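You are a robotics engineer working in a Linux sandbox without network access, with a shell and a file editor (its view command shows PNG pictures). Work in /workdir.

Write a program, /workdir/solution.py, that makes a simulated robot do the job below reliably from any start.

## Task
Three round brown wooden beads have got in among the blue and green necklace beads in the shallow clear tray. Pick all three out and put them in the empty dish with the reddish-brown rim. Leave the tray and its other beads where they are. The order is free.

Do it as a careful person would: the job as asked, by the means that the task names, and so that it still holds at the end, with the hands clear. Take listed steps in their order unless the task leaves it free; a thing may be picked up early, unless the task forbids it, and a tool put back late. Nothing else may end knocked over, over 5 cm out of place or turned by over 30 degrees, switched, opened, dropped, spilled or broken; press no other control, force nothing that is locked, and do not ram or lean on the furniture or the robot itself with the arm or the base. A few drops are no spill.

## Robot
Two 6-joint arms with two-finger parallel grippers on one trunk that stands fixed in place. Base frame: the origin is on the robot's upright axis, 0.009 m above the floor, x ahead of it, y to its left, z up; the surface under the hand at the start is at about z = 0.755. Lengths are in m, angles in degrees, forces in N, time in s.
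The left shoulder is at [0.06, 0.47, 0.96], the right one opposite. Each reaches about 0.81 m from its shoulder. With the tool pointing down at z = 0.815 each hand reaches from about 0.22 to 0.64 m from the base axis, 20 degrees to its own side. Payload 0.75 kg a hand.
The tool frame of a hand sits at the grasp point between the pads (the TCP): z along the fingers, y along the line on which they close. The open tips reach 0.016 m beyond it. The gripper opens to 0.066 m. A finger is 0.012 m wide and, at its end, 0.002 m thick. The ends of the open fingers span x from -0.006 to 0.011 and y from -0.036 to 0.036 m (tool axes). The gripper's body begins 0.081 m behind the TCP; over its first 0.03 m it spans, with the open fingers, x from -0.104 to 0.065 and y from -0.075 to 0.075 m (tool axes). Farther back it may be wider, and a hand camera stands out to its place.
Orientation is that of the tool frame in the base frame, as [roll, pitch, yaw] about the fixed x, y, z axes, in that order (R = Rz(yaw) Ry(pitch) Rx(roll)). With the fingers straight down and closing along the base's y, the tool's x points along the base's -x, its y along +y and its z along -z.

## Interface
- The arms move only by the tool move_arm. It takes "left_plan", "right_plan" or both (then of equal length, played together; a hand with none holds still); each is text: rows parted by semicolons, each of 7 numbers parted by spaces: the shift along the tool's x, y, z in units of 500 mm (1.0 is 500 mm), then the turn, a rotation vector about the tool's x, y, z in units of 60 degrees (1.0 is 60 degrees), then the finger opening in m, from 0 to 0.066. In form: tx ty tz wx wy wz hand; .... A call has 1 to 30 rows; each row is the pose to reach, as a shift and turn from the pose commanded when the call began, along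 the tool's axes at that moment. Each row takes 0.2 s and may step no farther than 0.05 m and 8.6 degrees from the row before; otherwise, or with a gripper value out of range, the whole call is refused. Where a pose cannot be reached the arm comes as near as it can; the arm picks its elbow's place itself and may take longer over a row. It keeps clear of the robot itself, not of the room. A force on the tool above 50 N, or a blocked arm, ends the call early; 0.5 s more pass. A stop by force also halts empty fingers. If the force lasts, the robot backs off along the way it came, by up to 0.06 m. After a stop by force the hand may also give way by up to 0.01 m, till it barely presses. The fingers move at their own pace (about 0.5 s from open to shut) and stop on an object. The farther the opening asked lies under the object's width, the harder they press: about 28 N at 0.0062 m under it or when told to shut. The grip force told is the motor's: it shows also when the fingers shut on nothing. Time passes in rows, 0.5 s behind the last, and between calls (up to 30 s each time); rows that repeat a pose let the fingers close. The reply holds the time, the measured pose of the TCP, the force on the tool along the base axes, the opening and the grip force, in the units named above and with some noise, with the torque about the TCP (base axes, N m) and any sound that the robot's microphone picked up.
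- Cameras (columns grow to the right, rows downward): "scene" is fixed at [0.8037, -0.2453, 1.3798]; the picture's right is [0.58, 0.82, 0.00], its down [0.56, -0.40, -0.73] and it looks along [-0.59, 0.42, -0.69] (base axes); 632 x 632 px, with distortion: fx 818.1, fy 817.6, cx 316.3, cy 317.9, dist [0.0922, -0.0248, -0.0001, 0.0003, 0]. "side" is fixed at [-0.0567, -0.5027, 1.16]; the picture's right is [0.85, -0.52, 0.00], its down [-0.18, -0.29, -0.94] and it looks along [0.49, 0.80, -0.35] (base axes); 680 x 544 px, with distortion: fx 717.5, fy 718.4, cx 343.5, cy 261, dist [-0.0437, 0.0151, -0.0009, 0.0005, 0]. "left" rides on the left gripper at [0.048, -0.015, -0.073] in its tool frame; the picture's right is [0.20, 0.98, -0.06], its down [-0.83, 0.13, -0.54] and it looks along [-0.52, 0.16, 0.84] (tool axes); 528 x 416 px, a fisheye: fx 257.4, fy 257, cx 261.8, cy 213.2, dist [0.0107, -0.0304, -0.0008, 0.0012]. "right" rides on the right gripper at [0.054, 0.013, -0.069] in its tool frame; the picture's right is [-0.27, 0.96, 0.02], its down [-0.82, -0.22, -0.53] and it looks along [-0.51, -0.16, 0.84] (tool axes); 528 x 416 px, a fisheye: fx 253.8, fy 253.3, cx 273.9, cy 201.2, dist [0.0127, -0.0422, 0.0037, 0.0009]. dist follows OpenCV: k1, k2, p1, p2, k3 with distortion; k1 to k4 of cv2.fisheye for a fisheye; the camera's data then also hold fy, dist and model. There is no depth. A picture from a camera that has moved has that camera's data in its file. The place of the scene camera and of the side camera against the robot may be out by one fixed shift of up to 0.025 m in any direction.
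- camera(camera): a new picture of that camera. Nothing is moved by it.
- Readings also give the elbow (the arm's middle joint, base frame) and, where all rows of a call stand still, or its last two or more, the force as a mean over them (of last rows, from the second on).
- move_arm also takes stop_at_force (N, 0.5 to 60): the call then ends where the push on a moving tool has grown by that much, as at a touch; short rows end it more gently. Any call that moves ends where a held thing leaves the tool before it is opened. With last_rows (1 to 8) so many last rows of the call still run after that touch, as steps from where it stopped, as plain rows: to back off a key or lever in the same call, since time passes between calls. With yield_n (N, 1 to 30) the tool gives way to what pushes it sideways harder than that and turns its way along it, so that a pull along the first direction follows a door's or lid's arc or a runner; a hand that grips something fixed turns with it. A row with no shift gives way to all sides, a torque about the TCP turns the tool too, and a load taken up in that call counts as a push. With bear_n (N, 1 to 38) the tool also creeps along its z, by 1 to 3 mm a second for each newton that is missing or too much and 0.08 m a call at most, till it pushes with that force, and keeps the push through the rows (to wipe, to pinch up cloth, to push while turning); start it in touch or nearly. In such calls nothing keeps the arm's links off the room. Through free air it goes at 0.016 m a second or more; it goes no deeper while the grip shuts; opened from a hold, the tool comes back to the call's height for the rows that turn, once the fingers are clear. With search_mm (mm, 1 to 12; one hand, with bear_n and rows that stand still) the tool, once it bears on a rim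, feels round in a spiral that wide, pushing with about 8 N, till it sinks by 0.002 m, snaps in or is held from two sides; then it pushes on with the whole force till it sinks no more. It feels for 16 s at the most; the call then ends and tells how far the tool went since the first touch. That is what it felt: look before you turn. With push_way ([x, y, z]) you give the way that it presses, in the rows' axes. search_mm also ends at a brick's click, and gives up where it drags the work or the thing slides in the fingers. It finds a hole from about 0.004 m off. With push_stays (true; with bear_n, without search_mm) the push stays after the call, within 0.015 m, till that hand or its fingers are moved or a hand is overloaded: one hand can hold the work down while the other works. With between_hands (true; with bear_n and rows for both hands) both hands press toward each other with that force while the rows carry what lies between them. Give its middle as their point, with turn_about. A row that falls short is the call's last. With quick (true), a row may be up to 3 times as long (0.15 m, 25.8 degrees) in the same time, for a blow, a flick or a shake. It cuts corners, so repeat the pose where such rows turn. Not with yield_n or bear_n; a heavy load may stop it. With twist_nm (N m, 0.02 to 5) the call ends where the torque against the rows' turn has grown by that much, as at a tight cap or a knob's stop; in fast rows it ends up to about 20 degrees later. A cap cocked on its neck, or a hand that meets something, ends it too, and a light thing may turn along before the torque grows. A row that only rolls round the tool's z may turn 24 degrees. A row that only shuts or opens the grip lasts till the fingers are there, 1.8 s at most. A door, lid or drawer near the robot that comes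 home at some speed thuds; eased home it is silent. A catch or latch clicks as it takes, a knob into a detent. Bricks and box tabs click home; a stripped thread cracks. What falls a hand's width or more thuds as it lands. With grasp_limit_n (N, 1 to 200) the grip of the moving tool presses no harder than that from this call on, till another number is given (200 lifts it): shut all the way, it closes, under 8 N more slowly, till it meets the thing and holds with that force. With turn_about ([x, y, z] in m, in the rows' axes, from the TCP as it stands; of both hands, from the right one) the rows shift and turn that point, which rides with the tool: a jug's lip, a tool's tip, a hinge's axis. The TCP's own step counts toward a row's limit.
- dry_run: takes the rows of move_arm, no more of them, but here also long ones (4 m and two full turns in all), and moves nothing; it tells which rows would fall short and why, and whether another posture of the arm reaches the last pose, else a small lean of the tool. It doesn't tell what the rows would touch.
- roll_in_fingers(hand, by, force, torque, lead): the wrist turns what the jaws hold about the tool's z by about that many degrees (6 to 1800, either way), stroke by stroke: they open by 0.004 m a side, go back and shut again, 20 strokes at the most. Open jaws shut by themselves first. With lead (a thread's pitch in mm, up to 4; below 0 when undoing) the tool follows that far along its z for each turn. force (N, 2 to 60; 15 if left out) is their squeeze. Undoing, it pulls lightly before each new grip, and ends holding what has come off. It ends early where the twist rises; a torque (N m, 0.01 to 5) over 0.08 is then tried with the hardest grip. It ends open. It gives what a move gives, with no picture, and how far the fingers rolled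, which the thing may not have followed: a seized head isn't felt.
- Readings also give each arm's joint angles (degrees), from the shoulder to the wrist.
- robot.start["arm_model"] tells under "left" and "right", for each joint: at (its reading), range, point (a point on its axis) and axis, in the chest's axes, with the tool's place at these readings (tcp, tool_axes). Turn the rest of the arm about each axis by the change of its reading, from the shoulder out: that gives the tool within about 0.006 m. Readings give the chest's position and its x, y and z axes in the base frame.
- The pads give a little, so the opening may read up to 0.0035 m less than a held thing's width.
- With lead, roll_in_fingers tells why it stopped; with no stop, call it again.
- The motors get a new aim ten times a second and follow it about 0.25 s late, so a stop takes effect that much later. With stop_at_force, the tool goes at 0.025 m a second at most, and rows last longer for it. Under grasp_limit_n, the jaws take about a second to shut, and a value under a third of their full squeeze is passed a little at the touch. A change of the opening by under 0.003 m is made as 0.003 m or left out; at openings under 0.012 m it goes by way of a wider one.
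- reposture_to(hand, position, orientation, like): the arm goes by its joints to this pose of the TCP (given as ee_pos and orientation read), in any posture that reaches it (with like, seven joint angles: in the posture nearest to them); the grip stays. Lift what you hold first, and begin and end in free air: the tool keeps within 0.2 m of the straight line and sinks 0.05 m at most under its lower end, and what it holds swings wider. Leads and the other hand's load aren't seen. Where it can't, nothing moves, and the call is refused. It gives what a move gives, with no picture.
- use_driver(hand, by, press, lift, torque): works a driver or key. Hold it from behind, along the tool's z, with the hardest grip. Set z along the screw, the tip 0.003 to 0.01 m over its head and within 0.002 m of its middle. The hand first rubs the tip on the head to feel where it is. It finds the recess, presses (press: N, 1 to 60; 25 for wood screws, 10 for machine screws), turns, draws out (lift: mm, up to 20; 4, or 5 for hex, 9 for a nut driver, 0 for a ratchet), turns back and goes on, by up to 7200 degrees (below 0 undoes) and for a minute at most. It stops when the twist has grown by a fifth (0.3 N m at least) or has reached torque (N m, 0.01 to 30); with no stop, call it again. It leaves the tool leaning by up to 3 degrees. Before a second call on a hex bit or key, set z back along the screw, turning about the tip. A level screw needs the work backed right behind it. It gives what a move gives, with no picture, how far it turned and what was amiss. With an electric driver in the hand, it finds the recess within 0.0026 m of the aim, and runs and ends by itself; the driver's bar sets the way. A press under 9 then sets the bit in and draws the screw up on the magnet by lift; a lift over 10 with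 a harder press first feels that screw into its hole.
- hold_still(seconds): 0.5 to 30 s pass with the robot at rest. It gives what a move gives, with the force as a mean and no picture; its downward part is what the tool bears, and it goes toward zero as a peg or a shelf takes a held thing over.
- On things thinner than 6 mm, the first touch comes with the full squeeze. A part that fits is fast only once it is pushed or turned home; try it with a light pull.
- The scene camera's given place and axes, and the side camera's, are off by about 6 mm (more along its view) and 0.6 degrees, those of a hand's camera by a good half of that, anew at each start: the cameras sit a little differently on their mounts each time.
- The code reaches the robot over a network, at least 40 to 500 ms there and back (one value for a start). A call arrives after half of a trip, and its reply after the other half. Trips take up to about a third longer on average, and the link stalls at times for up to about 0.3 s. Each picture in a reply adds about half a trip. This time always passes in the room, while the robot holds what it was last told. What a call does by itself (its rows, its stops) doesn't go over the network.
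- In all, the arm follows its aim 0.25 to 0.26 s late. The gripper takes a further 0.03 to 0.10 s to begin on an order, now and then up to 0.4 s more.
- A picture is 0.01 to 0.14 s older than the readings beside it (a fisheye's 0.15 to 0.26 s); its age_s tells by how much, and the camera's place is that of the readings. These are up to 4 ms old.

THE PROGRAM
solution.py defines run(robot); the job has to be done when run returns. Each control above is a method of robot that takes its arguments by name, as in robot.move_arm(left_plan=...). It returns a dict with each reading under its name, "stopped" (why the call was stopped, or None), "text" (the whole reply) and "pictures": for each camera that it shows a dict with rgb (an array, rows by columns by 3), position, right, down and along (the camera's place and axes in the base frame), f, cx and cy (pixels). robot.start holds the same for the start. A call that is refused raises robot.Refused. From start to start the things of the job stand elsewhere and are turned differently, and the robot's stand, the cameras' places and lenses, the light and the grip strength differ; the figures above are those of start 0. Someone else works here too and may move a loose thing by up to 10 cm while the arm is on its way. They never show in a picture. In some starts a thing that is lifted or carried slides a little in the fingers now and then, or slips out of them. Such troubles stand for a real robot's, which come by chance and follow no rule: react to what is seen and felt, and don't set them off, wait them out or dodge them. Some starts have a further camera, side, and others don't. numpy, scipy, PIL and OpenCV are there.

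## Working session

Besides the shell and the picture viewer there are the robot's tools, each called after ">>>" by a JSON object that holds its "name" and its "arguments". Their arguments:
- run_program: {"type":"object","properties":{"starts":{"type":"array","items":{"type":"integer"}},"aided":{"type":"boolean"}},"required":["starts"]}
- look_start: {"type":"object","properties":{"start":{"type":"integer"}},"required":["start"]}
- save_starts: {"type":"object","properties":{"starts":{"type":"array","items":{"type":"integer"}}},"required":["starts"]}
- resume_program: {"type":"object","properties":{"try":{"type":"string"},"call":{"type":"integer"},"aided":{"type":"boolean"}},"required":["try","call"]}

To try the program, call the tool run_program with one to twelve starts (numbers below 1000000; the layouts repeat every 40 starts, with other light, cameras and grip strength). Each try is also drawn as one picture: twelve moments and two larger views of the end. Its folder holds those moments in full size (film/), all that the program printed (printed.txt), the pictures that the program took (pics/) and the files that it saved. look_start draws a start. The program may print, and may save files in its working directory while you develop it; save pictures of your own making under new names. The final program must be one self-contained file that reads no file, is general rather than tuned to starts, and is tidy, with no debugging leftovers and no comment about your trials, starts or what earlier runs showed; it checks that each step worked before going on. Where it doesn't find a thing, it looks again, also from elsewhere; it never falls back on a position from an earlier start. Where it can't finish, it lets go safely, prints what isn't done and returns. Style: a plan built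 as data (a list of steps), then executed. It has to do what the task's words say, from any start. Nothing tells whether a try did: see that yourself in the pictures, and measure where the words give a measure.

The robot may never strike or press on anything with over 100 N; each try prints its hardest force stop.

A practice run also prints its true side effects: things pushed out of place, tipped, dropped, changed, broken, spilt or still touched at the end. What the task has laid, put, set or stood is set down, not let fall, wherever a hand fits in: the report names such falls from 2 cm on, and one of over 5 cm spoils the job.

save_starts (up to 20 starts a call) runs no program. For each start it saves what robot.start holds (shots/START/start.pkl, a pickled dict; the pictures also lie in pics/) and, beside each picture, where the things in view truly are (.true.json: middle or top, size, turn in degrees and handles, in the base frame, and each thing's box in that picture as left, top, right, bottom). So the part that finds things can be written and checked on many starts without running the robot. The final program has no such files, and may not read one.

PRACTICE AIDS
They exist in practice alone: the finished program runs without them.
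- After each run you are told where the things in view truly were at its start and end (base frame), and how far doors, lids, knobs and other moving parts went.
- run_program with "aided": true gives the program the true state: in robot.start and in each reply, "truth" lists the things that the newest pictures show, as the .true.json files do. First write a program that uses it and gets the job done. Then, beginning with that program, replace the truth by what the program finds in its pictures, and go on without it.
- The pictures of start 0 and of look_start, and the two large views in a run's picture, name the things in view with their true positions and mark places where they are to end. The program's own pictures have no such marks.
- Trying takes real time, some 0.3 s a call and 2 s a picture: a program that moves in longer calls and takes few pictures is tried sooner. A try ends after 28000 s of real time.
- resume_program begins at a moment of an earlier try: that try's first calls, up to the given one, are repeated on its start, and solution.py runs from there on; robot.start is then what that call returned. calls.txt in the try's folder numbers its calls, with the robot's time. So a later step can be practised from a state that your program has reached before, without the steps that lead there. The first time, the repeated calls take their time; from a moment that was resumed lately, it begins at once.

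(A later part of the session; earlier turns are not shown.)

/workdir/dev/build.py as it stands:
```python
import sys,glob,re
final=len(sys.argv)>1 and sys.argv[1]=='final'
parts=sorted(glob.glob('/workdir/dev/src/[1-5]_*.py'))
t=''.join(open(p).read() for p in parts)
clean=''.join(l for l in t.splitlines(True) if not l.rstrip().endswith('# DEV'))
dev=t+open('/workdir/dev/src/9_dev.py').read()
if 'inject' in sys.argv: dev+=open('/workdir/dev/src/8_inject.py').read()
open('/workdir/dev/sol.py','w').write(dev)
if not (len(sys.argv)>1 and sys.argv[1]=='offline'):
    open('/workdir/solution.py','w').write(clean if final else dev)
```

>>> {"name": "run_program", "arguments": {"starts": [410411,410739,411190,400207,411395,114632,475355,411108]}}

```text
start 410411: the program ran to its end; ended at 337 s after 164 calls; force stops 0; side effects: none; picture: runs/045_start410411/film.png
truly, at the start (base frame, m): wooden bead middle [0.512, 0.018, 0.833], turned 78.0 degrees; sorting dish top [0.462, -0.21, 0.827], turned -155.0 degrees; wooden bead middle [0.545, 0.045, 0.833], turned -153.0 degrees; wooden bead middle [0.56, 0.025, 0.833], turned 103.0 degrees; bead tray middle [0.536, 0.029, 0.831], turned -47.0 degrees; sorting dish middle [0.462, -0.21, 0.836], turned -155.0 degrees; faceted bead middle [0.491, 0.036, 0.829], turned -24.0 degrees; small crystal bead middle [0.535, 0.056, 0.827], turned -46.0 degrees; small crystal bead middle [0.532, 0.034, 0.827], turned -17.0 degrees; small crystal bead middle [0.531, 0.028, 0.827], turned -61.0 degrees; crystal bead middle [0.54, -0.041, 0.827], turned 19.0 degrees; small crystal bead middle [0.534, 0.017, 0.827], turned -57.0 degrees; pearl bead middle [0.538, -0.02, 0.828], turned -55.0 degrees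; small crystal bead middle [0.535, 0.006, 0.827], turned -57.0 degrees; speckled bead middle [0.536, -0.011, 0.829], turned -146.0 degrees; large pearl bead middle [0.569, 0.185, 0.833], turned 1.0 degrees
truly, at the end (base frame, m): wooden bead middle [0.437, -0.221, 0.836], turned 68.0 degrees; sorting dish top [0.466, -0.206, 0.827], turned -155.0 degrees; wooden bead middle [0.45, -0.207, 0.836], turned -142.0 degrees; wooden bead middle [0.486, -0.201, 0.836], turned 87.0 degrees; bead tray middle [0.536, 0.031, 0.831], turned -46.0 degrees; power key of the scale middle [0.519, 0.446, 0.843], slid to -0.0 (shut 0.0, open 0.002); lid middle [0.604, 0.675, 1.026], turned -87.0 degrees; tare key of the scale middle [0.531, 0.371, 0.843], slid to -0.0 (shut 0.0, open 0.002); leaf of the tweezers middle [0.558, -0.489, 0.829], turned to -0.0 degrees (shut 0.0, open 5.0); tweezers middle [0.565, -0.495, 0.829], turned -4.0 degrees; bead scale middle [0.574, 0.417, 0.835], turned -81.0 degrees; bead box middle [0.559, -0.4, 0.838], turned -79.0 degrees; arm of the pliers middle [0.54, -0.611, 0.828], turned to 0.0 degrees (shut 0.0, open 30.0); bottle of distilled water middle [0.604, 0.675, 0.927], turned -87.0 degrees
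truly, parts that move: power key of the scale slides from 0 (shut) to 2 (open) mm: -0 at the start, -0 to -0 on the way, -0 at the end; tare key of the scale slides from 0 (shut) to 2 (open) mm: -0 at the start, -0 to -0 on the way, -0 at the end; leaf of the tweezers turns from 0 (shut) to 5 (open) degrees: -0 at the start, -0 to -0 on the way, -0 at the end; arm of the pliers turns from 0 (shut) to 30 (open) degrees: 0 at the start, 0 to 0 on the way, 0 at the end
Done: all three wooden beads lie in the dish.
SUMMARY calls 165 time 336.4 cpu 23 []

start 410739: the program ran to its end; ended at 298 s after 175 calls; force stops 0; side effects: none; picture: runs/045_start410739/film.png
truly, at the start (base frame, m): wooden bead middle [0.504, -0.048, 0.75], turned 34.0 degrees; sorting dish top [0.266, -0.188, 0.743], turned 176.0 degrees; wooden bead middle [0.465, -0.028, 0.75], turned 34.0 degrees; wooden bead middle [0.483, -0.011, 0.75], turned 54.0 degrees; bead tray middle [0.482, -0.034, 0.747], turned 50.0 degrees; sorting dish middle [0.266, -0.188, 0.752], turned 176.0 degrees; large pearl bead middle [0.482, 0.141, 0.749], turned 21.0 degrees; flower pendant middle [0.489, -0.234, 0.744], turned -95.0 degrees; faceted bead middle [0.415, -0.348, 0.745], turned -25.0 degrees; speckled bead middle [0.398, -0.358, 0.746], turned 49.0 degrees; large pearl bead middle [0.479, 0.163, 0.749], turned -16.0 degrees; pearl bead middle [0.406, -0.354, 0.745], turned -163.0 degrees; oval bead middle [0.498, -0.212, 0.745], turned -9.0 degrees; pearl bead middle [0.389, -0.363, 0.745], turned -52.0 degrees; large pearl bead middle [0.487, 0.153, 0.749], turned 95.0 degrees; small crystal bead middle [0.476, -0.142, 0.742], turned 33.0 degrees
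truly, at the end (base frame, m): wooden bead middle [0.25, -0.182, 0.753], turned 134.0 degrees; sorting dish top [0.277, -0.194, 0.743], turned 175.0 degrees; wooden bead middle [0.284, -0.185, 0.752], turned -13.0 degrees; wooden bead middle [0.268, -0.214, 0.753], turned 42.0 degrees; bead tray middle [0.482, -0.034, 0.747], turned 50.0 degrees; power key of the scale middle [0.407, 0.372, 0.759], slid to -0.0 (shut 0.0, open 0.002); faceted bead middle [0.388, -0.386, 0.745], turned -25.0 degrees; arm of the pliers middle [0.353, -0.583, 0.743], turned to 0.0 degrees (shut 0.0, open 30.0); pearl bead middle [0.398, -0.39, 0.745], turned 22.0 degrees; oval bead middle [0.399, -0.379, 0.747], turned -62.0 degrees; pearl bead middle [0.39, -0.372, 0.745], turned -126.0 degrees; small crystal bead middle [0.417, -0.418, 0.743], turned -99.0 degrees; crystal bead middle [0.407, -0.387, 0.744], turned 12.0 degrees; bead box middle [0.416, -0.386, 0.753], turned -99.0 degrees; pearl bead middle [0.389, -0.363, 0.745], turned -52.0 degrees; pearl bead middle [0.397, -0.367, 0.745], turned 86.0 degrees
truly, parts that move: power key of the scale slides from 0 (shut) to 2 (open) mm: -0 at the start, -0 to -0 on the way, -0 at the end; tare key of the scale slides from 0 (shut) to 2 (open) mm: -0 at the start, -0 to -0 on the way, -0 at the end; arm of the pliers turns from 0 (shut) to 30 (open) degrees: 0 at the start, 0 to 0 on the way, 0 at the end
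Done: all three wooden beads lie in the dish.
SUMMARY calls 176 time 297.7 cpu 23 []

start 411190: the program ran to its end; ended at 313 s after 182 calls; force stops 0; side effects: none; picture: runs/045_start411190/film.png
truly, at the start (base frame, m): wooden bead middle [0.619, 0.087, 0.802], turned -55.0 degrees; sorting dish top [0.471, 0.036, 0.795], turned 138.0 degrees; wooden bead middle [0.639, 0.126, 0.802], turned 50.0 degrees; wooden bead middle [0.667, 0.113, 0.802], turned -45.0 degrees; bead tray middle [0.633, 0.109, 0.799], turned -38.0 degrees; sorting dish middle [0.471, 0.036, 0.804], turned 138.0 degrees; faceted bead middle [0.588, 0.11, 0.798], turned -16.0 degrees; beading line middle [0.653, -0.001, 0.794]; crystal bead middle [0.647, 0.042, 0.796], turned 28.0 degrees; small crystal bead middle [0.66, -0.015, 0.794], turned 45.0 degrees; pearl bead middle [0.642, 0.061, 0.797], turned -46.0 degrees; speckled bead middle [0.639, 0.07, 0.798], turned -138.0 degrees; small crystal bead middle [0.664, -0.019, 0.794], turned 70.0 degrees; large pearl bead middle [0.545, 0.268, 0.802], turned 10.0 degrees; small crystal bead middle [0.635, 0.086, 0.795], turned -48.0 degrees; small crystal bead middle [0.632, 0.098, 0.795], turned -48.0 degrees
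truly, at the end (base frame, m): wooden bead middle [0.463, 0.031, 0.805], turned 44.0 degrees; sorting dish top [0.471, 0.035, 0.795], turned 138.0 degrees; wooden bead middle [0.484, 0.019, 0.805], turned 0.0 degrees; wooden bead middle [0.456, 0.054, 0.804], turned -155.0 degrees; bead tray middle [0.634, 0.109, 0.799], turned -38.0 degrees; tare key of the scale middle [0.573, 0.485, 0.811], slid to -0.0 (shut 0.0, open 0.002); large pearl bead middle [0.552, 0.3, 0.802], turned 10.0 degrees; power key of the scale middle [0.607, 0.552, 0.811], slid to -0.0 (shut 0.0, open 0.002); large pearl bead middle [0.546, 0.289, 0.802], turned -27.0 degrees; large pearl bead middle [0.565, 0.3, 0.802], turned -64.0 degrees; large pearl bead middle [0.558, 0.289, 0.802], turned -128.0 degrees; large pearl bead middle [0.552, 0.278, 0.802], turned 84.0 degrees; large pearl bead middle [0.545, 0.268, 0.802], turned 10.0 degrees; pearl dish middle [0.557, 0.281, 0.804], turned -101.0 degrees; large pearl bead middle [0.577, 0.3, 0.802], turned 47.0 degrees; large pearl bead middle [0.571, 0.289, 0.802], turned -27.0 degrees
truly, parts that move: tare key of the scale slides from 0 (shut) to 2 (open) mm: -0 at the start, -0 to -0 on the way, -0 at the end; power key of the scale slides from 0 (shut) to 2 (open) mm: -0 at the start, -0 to -0 on the way, -0 at the end
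Done: all three wooden beads lie in the dish.
SUMMARY calls 183 time 313.4 cpu 23 ['81 survey: the pictures of the beads do not agree']

start 400207: the program ran to its end; ended at 337 s after 167 calls; force stops 0; side effects: none; picture: runs/045_start400207/film.png
truly, at the start (base frame, m): wooden bead middle [0.772, 0.266, 0.852], turned 93.0 degrees; sorting dish top [0.482, 0.067, 0.846], turned -92.0 degrees; wooden bead middle [0.729, 0.255, 0.852], turned -165.0 degrees; wooden bead middle [0.717, 0.286, 0.852], turned 109.0 degrees; bead tray middle [0.746, 0.262, 0.85], turned 93.0 degrees; sorting dish middle [0.482, 0.067, 0.855], turned -92.0 degrees; faceted bead middle [0.608, -0.053, 0.848], turned 38.0 degrees; speckled bead middle [0.608, -0.072, 0.849], turned 112.0 degrees; pearl bead middle [0.617, -0.059, 0.848], turned 122.0 degrees; pearl bead middle [0.618, -0.05, 0.848], turned 75.0 degrees; pearl bead middle [0.616, -0.067, 0.848], turned -174.0 degrees; pearl bead middle [0.617, -0.077, 0.848], turned 149.0 degrees; pearl bead middle [0.618, -0.086, 0.848], turned -63.0 degrees; crystal bead middle [0.624, -0.064, 0.848], turned 112.0 degrees; pearl bead middle [0.623, -0.072, 0.848], turned -137.0 degrees; pearl bead middle [0.629, -0.05, 0.848], turned 48.0 degrees
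truly, at the end (base frame, m): wooden bead middle [0.469, 0.085, 0.856], turned 50.0 degrees; sorting dish top [0.487, 0.063, 0.846], turned -92.0 degrees; wooden bead middle [0.476, 0.06, 0.856], turned 170.0 degrees; wooden bead middle [0.503, 0.048, 0.856], turned 75.0 degrees; bead tray middle [0.745, 0.262, 0.85], turned 93.0 degrees; tare key of the scale middle [0.509, 0.574, 0.862], slid to -0.0 (shut 0.0, open 0.002); power key of the scale middle [0.501, 0.649, 0.862], slid to -0.0 (shut 0.0, open 0.002); bead scale middle [0.554, 0.616, 0.854], turned -84.0 degrees
truly, parts that move: tare key of the scale slides from 0 (shut) to 2 (open) mm: -0 at the start, -0 to -0 on the way, -0 at the end; power key of the scale slides from 0 (shut) to 2 (open) mm: -0 at the start, -0 to -0 on the way, -0 at the end
Done: all three wooden beads lie in the dish.
SUMMARY calls 168 time 336.7 cpu 24 []

start 411395: the program ran to its end; ended at 362 s after 170 calls; force stops 0; side effects: none; picture: runs/045_start411395/film.png
truly, at the start (base frame, m): wooden bead middle [0.567, 0.074, 0.753], turned -97.0 degrees; sorting dish top [0.334, -0.184, 0.747], turned 113.0 degrees; wooden bead middle [0.585, 0.035, 0.753], turned -122.0 degrees; wooden bead middle [0.551, 0.022, 0.753], turned 38.0 degrees; bead tray middle [0.576, 0.05, 0.751], turned -167.0 degrees; lid middle [0.631, 0.7, 0.919], turned -51.0 degrees; sorting dish middle [0.334, -0.184, 0.756], turned 113.0 degrees; bottle of distilled water middle [0.631, 0.7, 0.833], turned -51.0 degrees; beading line middle [0.492, -0.092, 0.745]; small crystal bead middle [0.502, -0.103, 0.746], turned 37.0 degrees; small crystal bead middle [0.506, -0.107, 0.746], turned 61.0 degrees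; pearl bead middle [0.512, -0.112, 0.747], turned 18.0 degrees; crystal bead middle [0.517, -0.119, 0.747], turned 52.0 degrees; pearl bead middle [0.524, -0.124, 0.747], turned 68.0 degrees; oval bead middle [0.527, -0.17, 0.749], turned -6.0 degrees; speckled bead middle [0.533, -0.129, 0.748], turned 42.0 degrees
truly, at the end (base frame, m): wooden bead middle [0.326, -0.154, 0.756], turned -85.0 degrees; sorting dish top [0.337, -0.181, 0.747], turned 113.0 degrees; wooden bead middle [0.317, -0.204, 0.756], turned -129.0 degrees; wooden bead middle [0.342, -0.173, 0.756], turned 63.0 degrees; bead tray middle [0.576, 0.05, 0.751], turned -167.0 degrees; power key of the scale middle [0.428, 0.406, 0.763], slid to -0.0 (shut 0.0, open 0.002); leaf of the tweezers middle [0.455, -0.497, 0.748], turned to -0.0 degrees (shut 0.0, open 5.0); tweezers middle [0.464, -0.497, 0.748], turned 40.0 degrees; tare key of the scale middle [0.457, 0.338, 0.763], slid to -0.0 (shut 0.0, open 0.002); bead scale middle [0.487, 0.391, 0.755], turned -67.0 degrees; arm of the pliers middle [0.51, -0.563, 0.747], turned to 0.0 degrees (shut 0.0, open 30.0); faceted bead middle [0.516, -0.377, 0.749], turned 7.0 degrees; oval bead middle [0.522, -0.366, 0.751], turned -30.0 degrees; chain-nose pliers middle [0.527, -0.591, 0.748], turned 0.0 degrees; speckled bead middle [0.532, -0.358, 0.749], turned 44.0 degrees; bead box middle [0.54, -0.363, 0.757], turned -67.0 degrees
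truly, parts that move: leaf of the tweezers turns from 0 (shut) to 5 (open) degrees: -0 at the start, -0 to -0 on the way, -0 at the end; arm of the pliers turns from 0 (shut) to 30 (open) degrees: 0 at the start, 0 to 0 on the way, 0 at the end; power key of the scale slides from 0 (shut) to 2 (open) mm: -0 at the start, -0 to -0 on the way, -0 at the end; tare key of the scale slides from 0 (shut) to 2 (open) mm: -0 at the start, -0 to -0 on the way, -0 at the end
Done: all three wooden beads lie in the dish.
SUMMARY calls 171 time 361.9 cpu 25 []

start 114632: the program ran to its end; ended at 333 s after 182 calls; force stops 0; side effects: none; picture: runs/045_start114632/film.png
truly, at the start (base frame, m): wooden bead middle [0.539, 0.199, 0.736], turned 179.0 degrees; sorting dish top [0.375, -0.142, 0.73], turned 166.0 degrees; wooden bead middle [0.559, 0.16, 0.736], turned -178.0 degrees; wooden bead middle [0.521, 0.143, 0.736], turned -73.0 degrees; bead tray middle [0.549, 0.175, 0.734], turned -164.0 degrees; sorting dish middle [0.375, -0.142, 0.739], turned 166.0 degrees; large pearl bead middle [0.433, 0.26, 0.736], turned -8.0 degrees; large pearl bead middle [0.443, 0.268, 0.736], turned 66.0 degrees; large pearl bead middle [0.456, 0.251, 0.736], turned 140.0 degrees; large pearl bead middle [0.441, 0.28, 0.736], turned -45.0 degrees; large pearl bead middle [0.455, 0.264, 0.736], turned 177.0 degrees; large pearl bead middle [0.452, 0.276, 0.736], turned -146.0 degrees; pearl dish middle [0.449, 0.269, 0.738], turned -119.0 degrees; large pearl bead middle [0.467, 0.259, 0.736], turned -82.0 degrees; large pearl bead middle [0.45, 0.288, 0.736], turned -8.0 degrees; large pearl bead middle [0.464, 0.272, 0.736], turned -45.0 degrees
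truly, at the end (base frame, m): wooden bead middle [0.393, -0.157, 0.739], turned -173.0 degrees; sorting dish top [0.378, -0.149, 0.73], turned 166.0 degrees; wooden bead middle [0.369, -0.175, 0.739], turned 168.0 degrees; wooden bead middle [0.369, -0.135, 0.739], turned -164.0 degrees; bead tray middle [0.549, 0.175, 0.734], turned -164.0 degrees; power key of the scale middle [0.368, 0.501, 0.746], slid to -0.0 (shut 0.0, open 0.002); tare key of the scale middle [0.389, 0.43, 0.746], slid to -0.0 (shut 0.0, open 0.002); bead scale middle [0.425, 0.479, 0.738], turned -74.0 degrees; tweezers middle [0.511, -0.377, 0.731], turned -17.0 degrees; leaf of the tweezers middle [0.507, -0.371, 0.731], turned to -0.0 degrees (shut 0.0, open 5.0); large pearl bead middle [0.45, 0.288, 0.736], turned -8.0 degrees; large pearl bead middle [0.441, 0.28, 0.736], turned -45.0 degrees; large pearl bead middle [0.462, 0.284, 0.736], turned -82.0 degrees; large pearl bead middle [0.452, 0.276, 0.736], turned -146.0 degrees; large pearl bead middle [0.443, 0.268, 0.736], turned 66.0 degrees; large pearl bead middle [0.433, 0.26, 0.736], turned -8.0 degrees
truly, parts that move: leaf of the tweezers turns from 0 (shut) to 5 (open) degrees: -0 at the start, -0 to -0 on the way, -0 at the end; power key of the scale slides from 0 (shut) to 2 (open) mm: -0 at the start, -0 to -0 on the way, -0 at the end; tare key of the scale slides from 0 (shut) to 2 (open) mm: -0 at the start, -0 to -0 on the way, -0 at the end
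Done: all three wooden beads lie in the dish.
SUMMARY calls 183 time 332.8 cpu 23 []

start 475355: the program ran to its end; ended at 339 s after 164 calls; force stops 0; side effects: none; picture: runs/045_start475355/film.png
truly, at the start (base frame, m): wooden bead middle [0.567, 0.074, 0.753], turned -97.0 degrees; sorting dish top [0.334, -0.184, 0.747], turned 113.0 degrees; wooden bead middle [0.585, 0.035, 0.753], turned -122.0 degrees; wooden bead middle [0.551, 0.022, 0.753], turned 38.0 degrees; bead tray middle [0.576, 0.05, 0.751], turned -167.0 degrees; sorting dish middle [0.334, -0.184, 0.756], turned 113.0 degrees; flower pendant middle [0.519, -0.193, 0.748], turned -92.0 degrees; oval bead middle [0.527, -0.17, 0.749], turned -6.0 degrees; faceted bead middle [0.531, -0.159, 0.749], turned -20.0 degrees; small crystal bead middle [0.502, -0.103, 0.746], turned 37.0 degrees; small crystal bead middle [0.506, -0.107, 0.746], turned 61.0 degrees; beading line middle [0.492, -0.092, 0.745]; faceted bead middle [0.533, -0.149, 0.749], turned -15.0 degrees; pearl bead middle [0.512, -0.112, 0.747], turned 18.0 degrees; crystal bead middle [0.517, -0.119, 0.747], turned 52.0 degrees; pearl bead middle [0.524, -0.124, 0.747], turned 68.0 degrees
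truly, at the end (base frame, m): wooden bead middle [0.329, -0.159, 0.756], turned -87.0 degrees; sorting dish top [0.338, -0.181, 0.747], turned 113.0 degrees; wooden bead middle [0.347, -0.185, 0.756], turned -141.0 degrees; wooden bead middle [0.312, -0.195, 0.756], turned 67.0 degrees; bead tray middle [0.576, 0.05, 0.751], turned -167.0 degrees; power key of the scale middle [0.428, 0.406, 0.763], slid to -0.0 (shut 0.0, open 0.002); leaf of the tweezers middle [0.455, -0.497, 0.748], turned to -0.0 degrees (shut 0.0, open 5.0); tweezers middle [0.464, -0.497, 0.748], turned 40.0 degrees; tare key of the scale middle [0.457, 0.338, 0.763], slid to -0.0 (shut 0.0, open 0.002); bead scale middle [0.487, 0.391, 0.755], turned -67.0 degrees; arm of the pliers middle [0.51, -0.563, 0.747], turned to 0.0 degrees (shut 0.0, open 30.0); faceted bead middle [0.516, -0.377, 0.749], turned 7.0 degrees; oval bead middle [0.522, -0.366, 0.751], turned -30.0 degrees; crystal bead middle [0.508, -0.337, 0.748], turned -30.0 degrees; chain-nose pliers middle [0.527, -0.591, 0.748], turned 0.0 degrees; speckled bead middle [0.532, -0.358, 0.749], turned 44.0 degrees
truly, parts that move: leaf of the tweezers turns from 0 (shut) to 5 (open) degrees: -0 at the start, -0 to -0 on the way, -0 at the end; tare key of the scale slides from 0 (shut) to 2 (open) mm: -0 at the start, -0 to -0 on the way, -0 at the end; arm of the pliers turns from 0 (shut) to 30 (open) degrees: 0 at the start, 0 to 0 on the way, 0 at the end; power key of the scale slides from 0 (shut) to 2 (open) mm: -0 at the start, -0 to -0 on the way, -0 at the end
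Done: all three wooden beads lie in the dish.
SUMMARY calls 165 time 338.9 cpu 23 []

start 411108: the program ran to its end; ended at 293 s after 175 calls; force stops 0; side effects: none; picture: runs/045_start411108/film.png
truly, at the start (base frame, m): wooden bead middle [0.48, -0.093, 0.799], turned -115.0 degrees; sorting dish top [0.562, 0.1, 0.793], turned -96.0 degrees; wooden bead middle [0.444, -0.112, 0.799], turned 52.0 degrees; wooden bead middle [0.435, -0.091, 0.799], turned 56.0 degrees; bead tray middle [0.455, -0.1, 0.797], turned 119.0 degrees; faceted bead middle [0.494, -0.116, 0.795], turned 141.0 degrees; crystal bead middle [0.447, -0.068, 0.795], turned 115.0 degrees; speckled bead middle [0.464, -0.064, 0.795], turned 20.0 degrees; speckled bead middle [0.568, -0.264, 0.796], turned 85.0 degrees; speckled bead middle [0.456, -0.055, 0.795], turned 50.0 degrees; pearl bead middle [0.465, -0.055, 0.795], turned 111.0 degrees; pearl bead middle [0.573, -0.272, 0.795], turned 122.0 degrees; pearl bead middle [0.571, -0.279, 0.795], turned -90.0 degrees; pearl bead middle [0.577, -0.263, 0.795], turned 159.0 degrees; pearl bead middle [0.581, -0.256, 0.795], turned 95.0 degrees; oval bead middle [0.581, -0.28, 0.798], turned -26.0 degrees
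truly, at the end (base frame, m): wooden bead middle [0.555, 0.114, 0.802], turned 170.0 degrees; sorting dish top [0.565, 0.097, 0.793], turned -96.0 degrees; wooden bead middle [0.574, 0.107, 0.802], turned 122.0 degrees; wooden bead middle [0.561, 0.077, 0.802], turned 118.0 degrees; bead tray middle [0.455, -0.1, 0.797], turned 119.0 degrees; lid middle [0.55, 0.677, 0.983], turned -91.0 degrees; power key of the scale middle [0.488, 0.427, 0.808], slid to -0.0 (shut 0.0, open 0.001); tare key of the scale middle [0.504, 0.359, 0.808], slid to -0.0 (shut 0.0, open 0.001); bead scale middle [0.54, 0.403, 0.8], turned -77.0 degrees; bottle of distilled water middle [0.55, 0.677, 0.889], turned -91.0 degrees; leaf of the tweezers middle [0.544, -0.435, 0.794], turned to -0.0 degrees (shut 0.0, open 5.0); tweezers middle [0.553, -0.434, 0.794], turned 43.0 degrees; large pearl bead middle [0.525, 0.278, 0.799], turned 29.0 degrees; large pearl bead middle [0.536, 0.282, 0.799], turned -45.0 degrees; large pearl bead middle [0.523, 0.266, 0.799], turned -8.0 degrees; large pearl bead middle [0.534, 0.27, 0.799], turned -109.0 degrees
truly, parts that move: power key of the scale slides from 0 (shut) to 1 (open) mm: -0 at the start, -0 to -0 on the way, -0 at the end; tare key of the scale slides from 0 (shut) to 1 (open) mm: -0 at the start, -0 to -0 on the way, -0 at the end; leaf of the tweezers turns from 0 (shut) to 5 (open) degrees: -0 at the start, -0 to -0 on the way, -0 at the end
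Done: all three wooden beads lie in the dish.
SUMMARY calls 176 time 293.3 cpu 24 []
```

```bash
cd /workdir/dev; python - <<'E'
import glob,re
for f in sorted(glob.glob('/workdir/runs/045*/debug.txt')):
    t=open(f).read(); g=lambda p:[round(float(x),2) for x in re.findall(p,t,re.M)]
    print(f.split('/')[3],'first ring',g(r'^group.*score=([\d.]+)'),'min ring',min(g(r'^ring .*score=([\d.]+)')),'tray',g(r'^tray score ([\d.]+)'),'small',re.findall(r'small (\d+)',t),'rose',g(r'^rose (\S+)'),'scatter',max(g(r'scatter ([\d.]+)')))
E
grep -a -B8 -A8 "do not agree" /workdir/runs/045_start411190/debug.txt | cut -c1-170; python - <<'E'
import cv2,numpy as np
ims=[cv2.imread(f'/workdir/runs/045_start{s}/survey1.jpg') for s in (410411,411190,410739)]
cv2.imwrite('/workdir/dev/sv_045.png',np.vstack(ims))
E
```

```text
045_start114632 first ring [0.83] min ring 0.51 tray [0.48, 0.46, 0.51] small ['19', '21', '14'] rose [-0.45, -0.86, -0.66] scatter 0.3
045_start400207 first ring [0.85] min ring 0.52 tray [0.59, 0.6, 0.6] small ['19', '23', '20'] rose [-0.58, -0.87, -0.72] scatter 0.34
045_start410411 first ring [0.8] min ring 0.57 tray [0.64, 0.63, 0.64] small ['15', '12', '13'] rose [-1.14, -0.73, -0.93] scatter 0.27
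045_start410739 first ring [0.81] min ring 0.64 tray [0.61, 0.61, 0.62] small ['16', '15', '16'] rose [-0.97, -0.75, -0.78] scatter 0.39
045_start411108 first ring [0.81] min ring 0.48 tray [0.62, 0.63, 0.62] small ['11', '10', '11'] rose [-0.68, -0.65, -0.98] scatter 0.32
045_start411190 first ring [0.84] min ring 0.49 tray [0.59, 0.57, 0.57] small ['16', '16', '14'] rose [-0.87, -0.86, -0.39] scatter 2.0
045_start411395 first ring [0.82] min ring 0.6 tray [0.61, 0.61, 0.58] small ['12', '13', '25'] rose [-0.72, -0.56, -1.02] scatter 0.49
045_start475355 first ring [0.85] min ring 0.64 tray [0.57, 0.57, 0.57] small ['14', '13', '19'] rose [-0.76, -0.82, -1.12] scatter 0.34
ring Ring(middle=array([0.4661, 0.0325, 0.8149]), radius=np.float64(0.05749999999999997), score=0.8842607140541077)
dish [0.4656 0.0326 0.8155] scatter 0.21
in dish Ring(middle=array([0.4656, 0.0326, 0.8155]), radius=np.float64(0.05733412373139247), score=0.9792139530181885) [array([0.4793, 0.016 , 0.804 ])]
== survey 73
nearby [0.6394 0.0977 0.8023]
sightings [[0, 1], [0, 1], [0, 1]]
fit [[0.6154 0.0838 0.8015]
 [0.663  0.1112 0.8015]] w 19.04 [-0.0958  0.2432 -0.6287  0.3718  1.792   1.8547] [ 0.0371 -0.1201 -0.0045] scatter 2.00
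survey: the pictures of the beads do not agree
== recover 81
== survey 81
nearby [0.6391 0.0973 0.8023]
sightings [[0, 1], [0, 1], [0, 1]]
fit [[0.6156 0.0837 0.8025]
 [0.6632 0.1111 0.8021]] w 19.02 [-0.0958  0.2432 -0.6287  0.3718  1.792   1.8547] [ 0.0371 -0.1201 -0.0045] scatter 0.57
tray score 0.57 small 16
== choose a grasp 89
```

View /workdir/dev/sv_045.png

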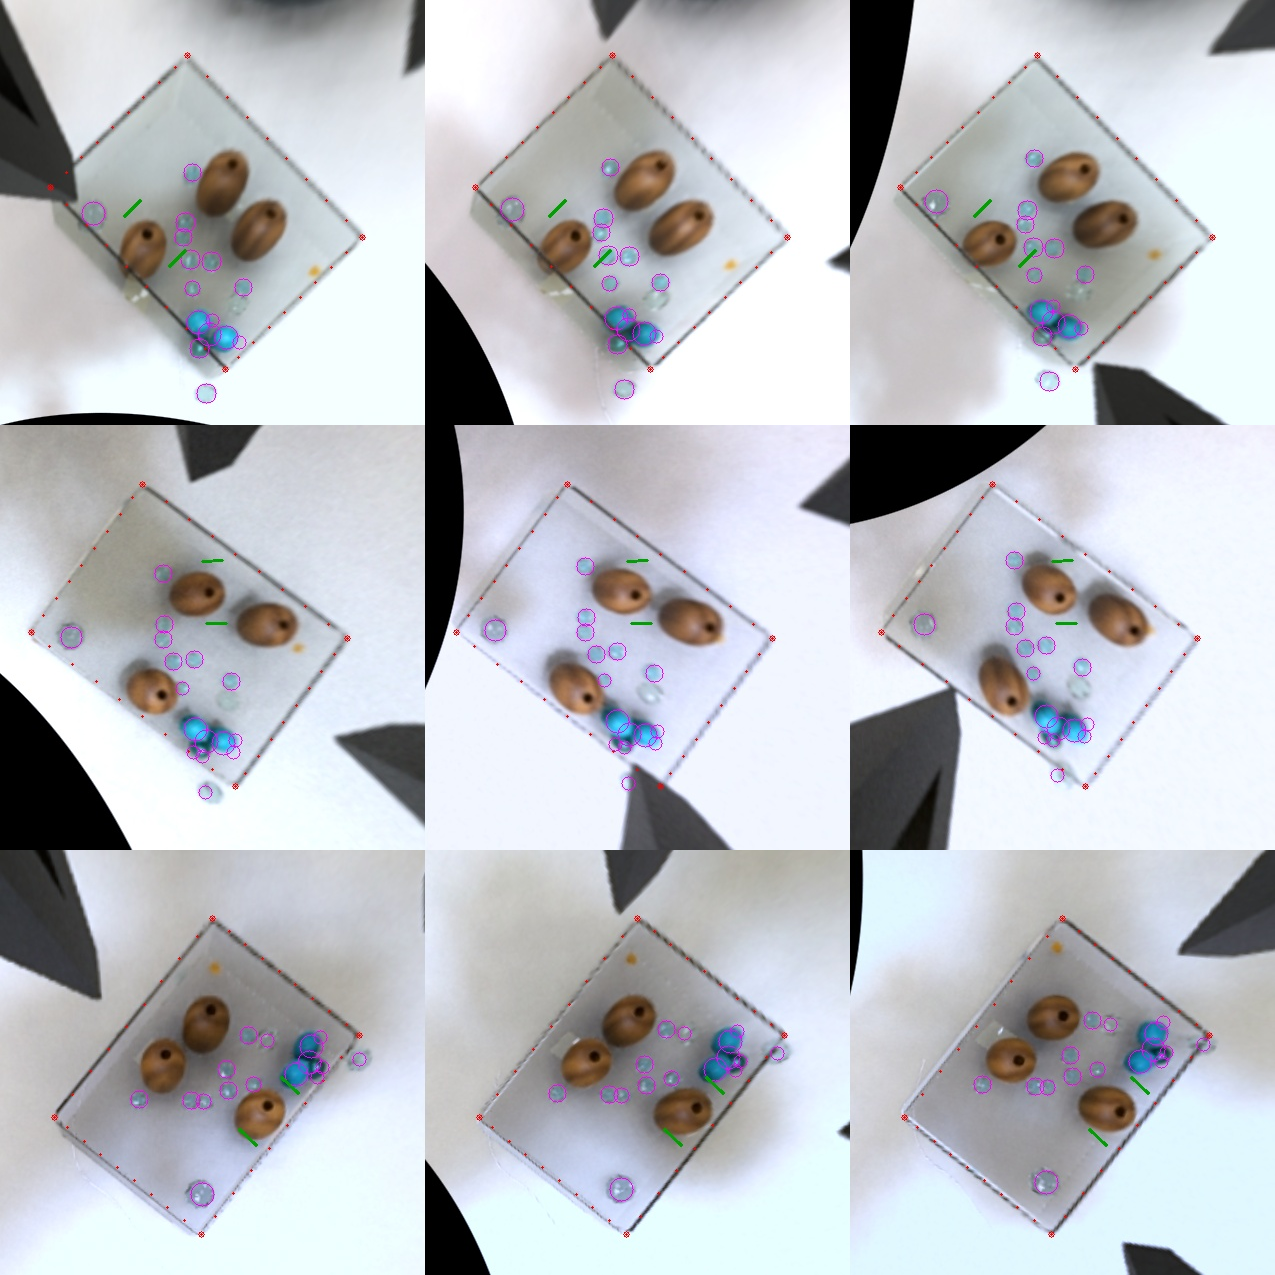

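```bash
cd /workdir/dev; python build.py final; cp ../solution.py final_046.py; cd ..; python - <<'E'
import ast,re,collections,glob,os
t=open('solution.py').read(); tree=ast.parse(t)
print(len(t.splitlines()),'lines; long:',[i+1 for i,l in enumerate(t.splitlines()) if len(l)>120])
print('leftovers:',re.findall(r'DEV|truth|pickle|imwrite|imread|open\(',t))
words=collections.Counter(re.findall(r'[A-Za-z_]\w*',t))
names={n.name for n in ast.walk(tree) if isinstance(n,(ast.FunctionDef,ast.ClassDef))}|{n.id for n in ast.walk(tree) if isinstance(n,ast.Name) and isinstance(n.ctx,ast.Store)}
print('unused:',[n for n in names if words[n]==1]); print([l.strip() for l in t.splitlines() if 'print(' in l])
import solution
used={re.search(r'start(\d+)',d)[1] for d in glob.glob('runs/*_start*')}|set(os.listdir('shots'))
print('used before:',[s for s in "830001 841214 852429 863643 874858 886072 897287 908504 919716 930931 942145 953364".split() if s in used])
E
```

```text
1367 lines; long: []
leftovers: []
unused: ['run']
['print(f"{name}: {miss}")', 'print("Not done: the hand could not be taken clear.")', 'print(f"Not done: {BEAD_COUNT - len(job.in_dish)} of the wooden beads are not in the dish.")', 'print("Done: all three wooden beads lie in the dish.")']
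used before: []
```

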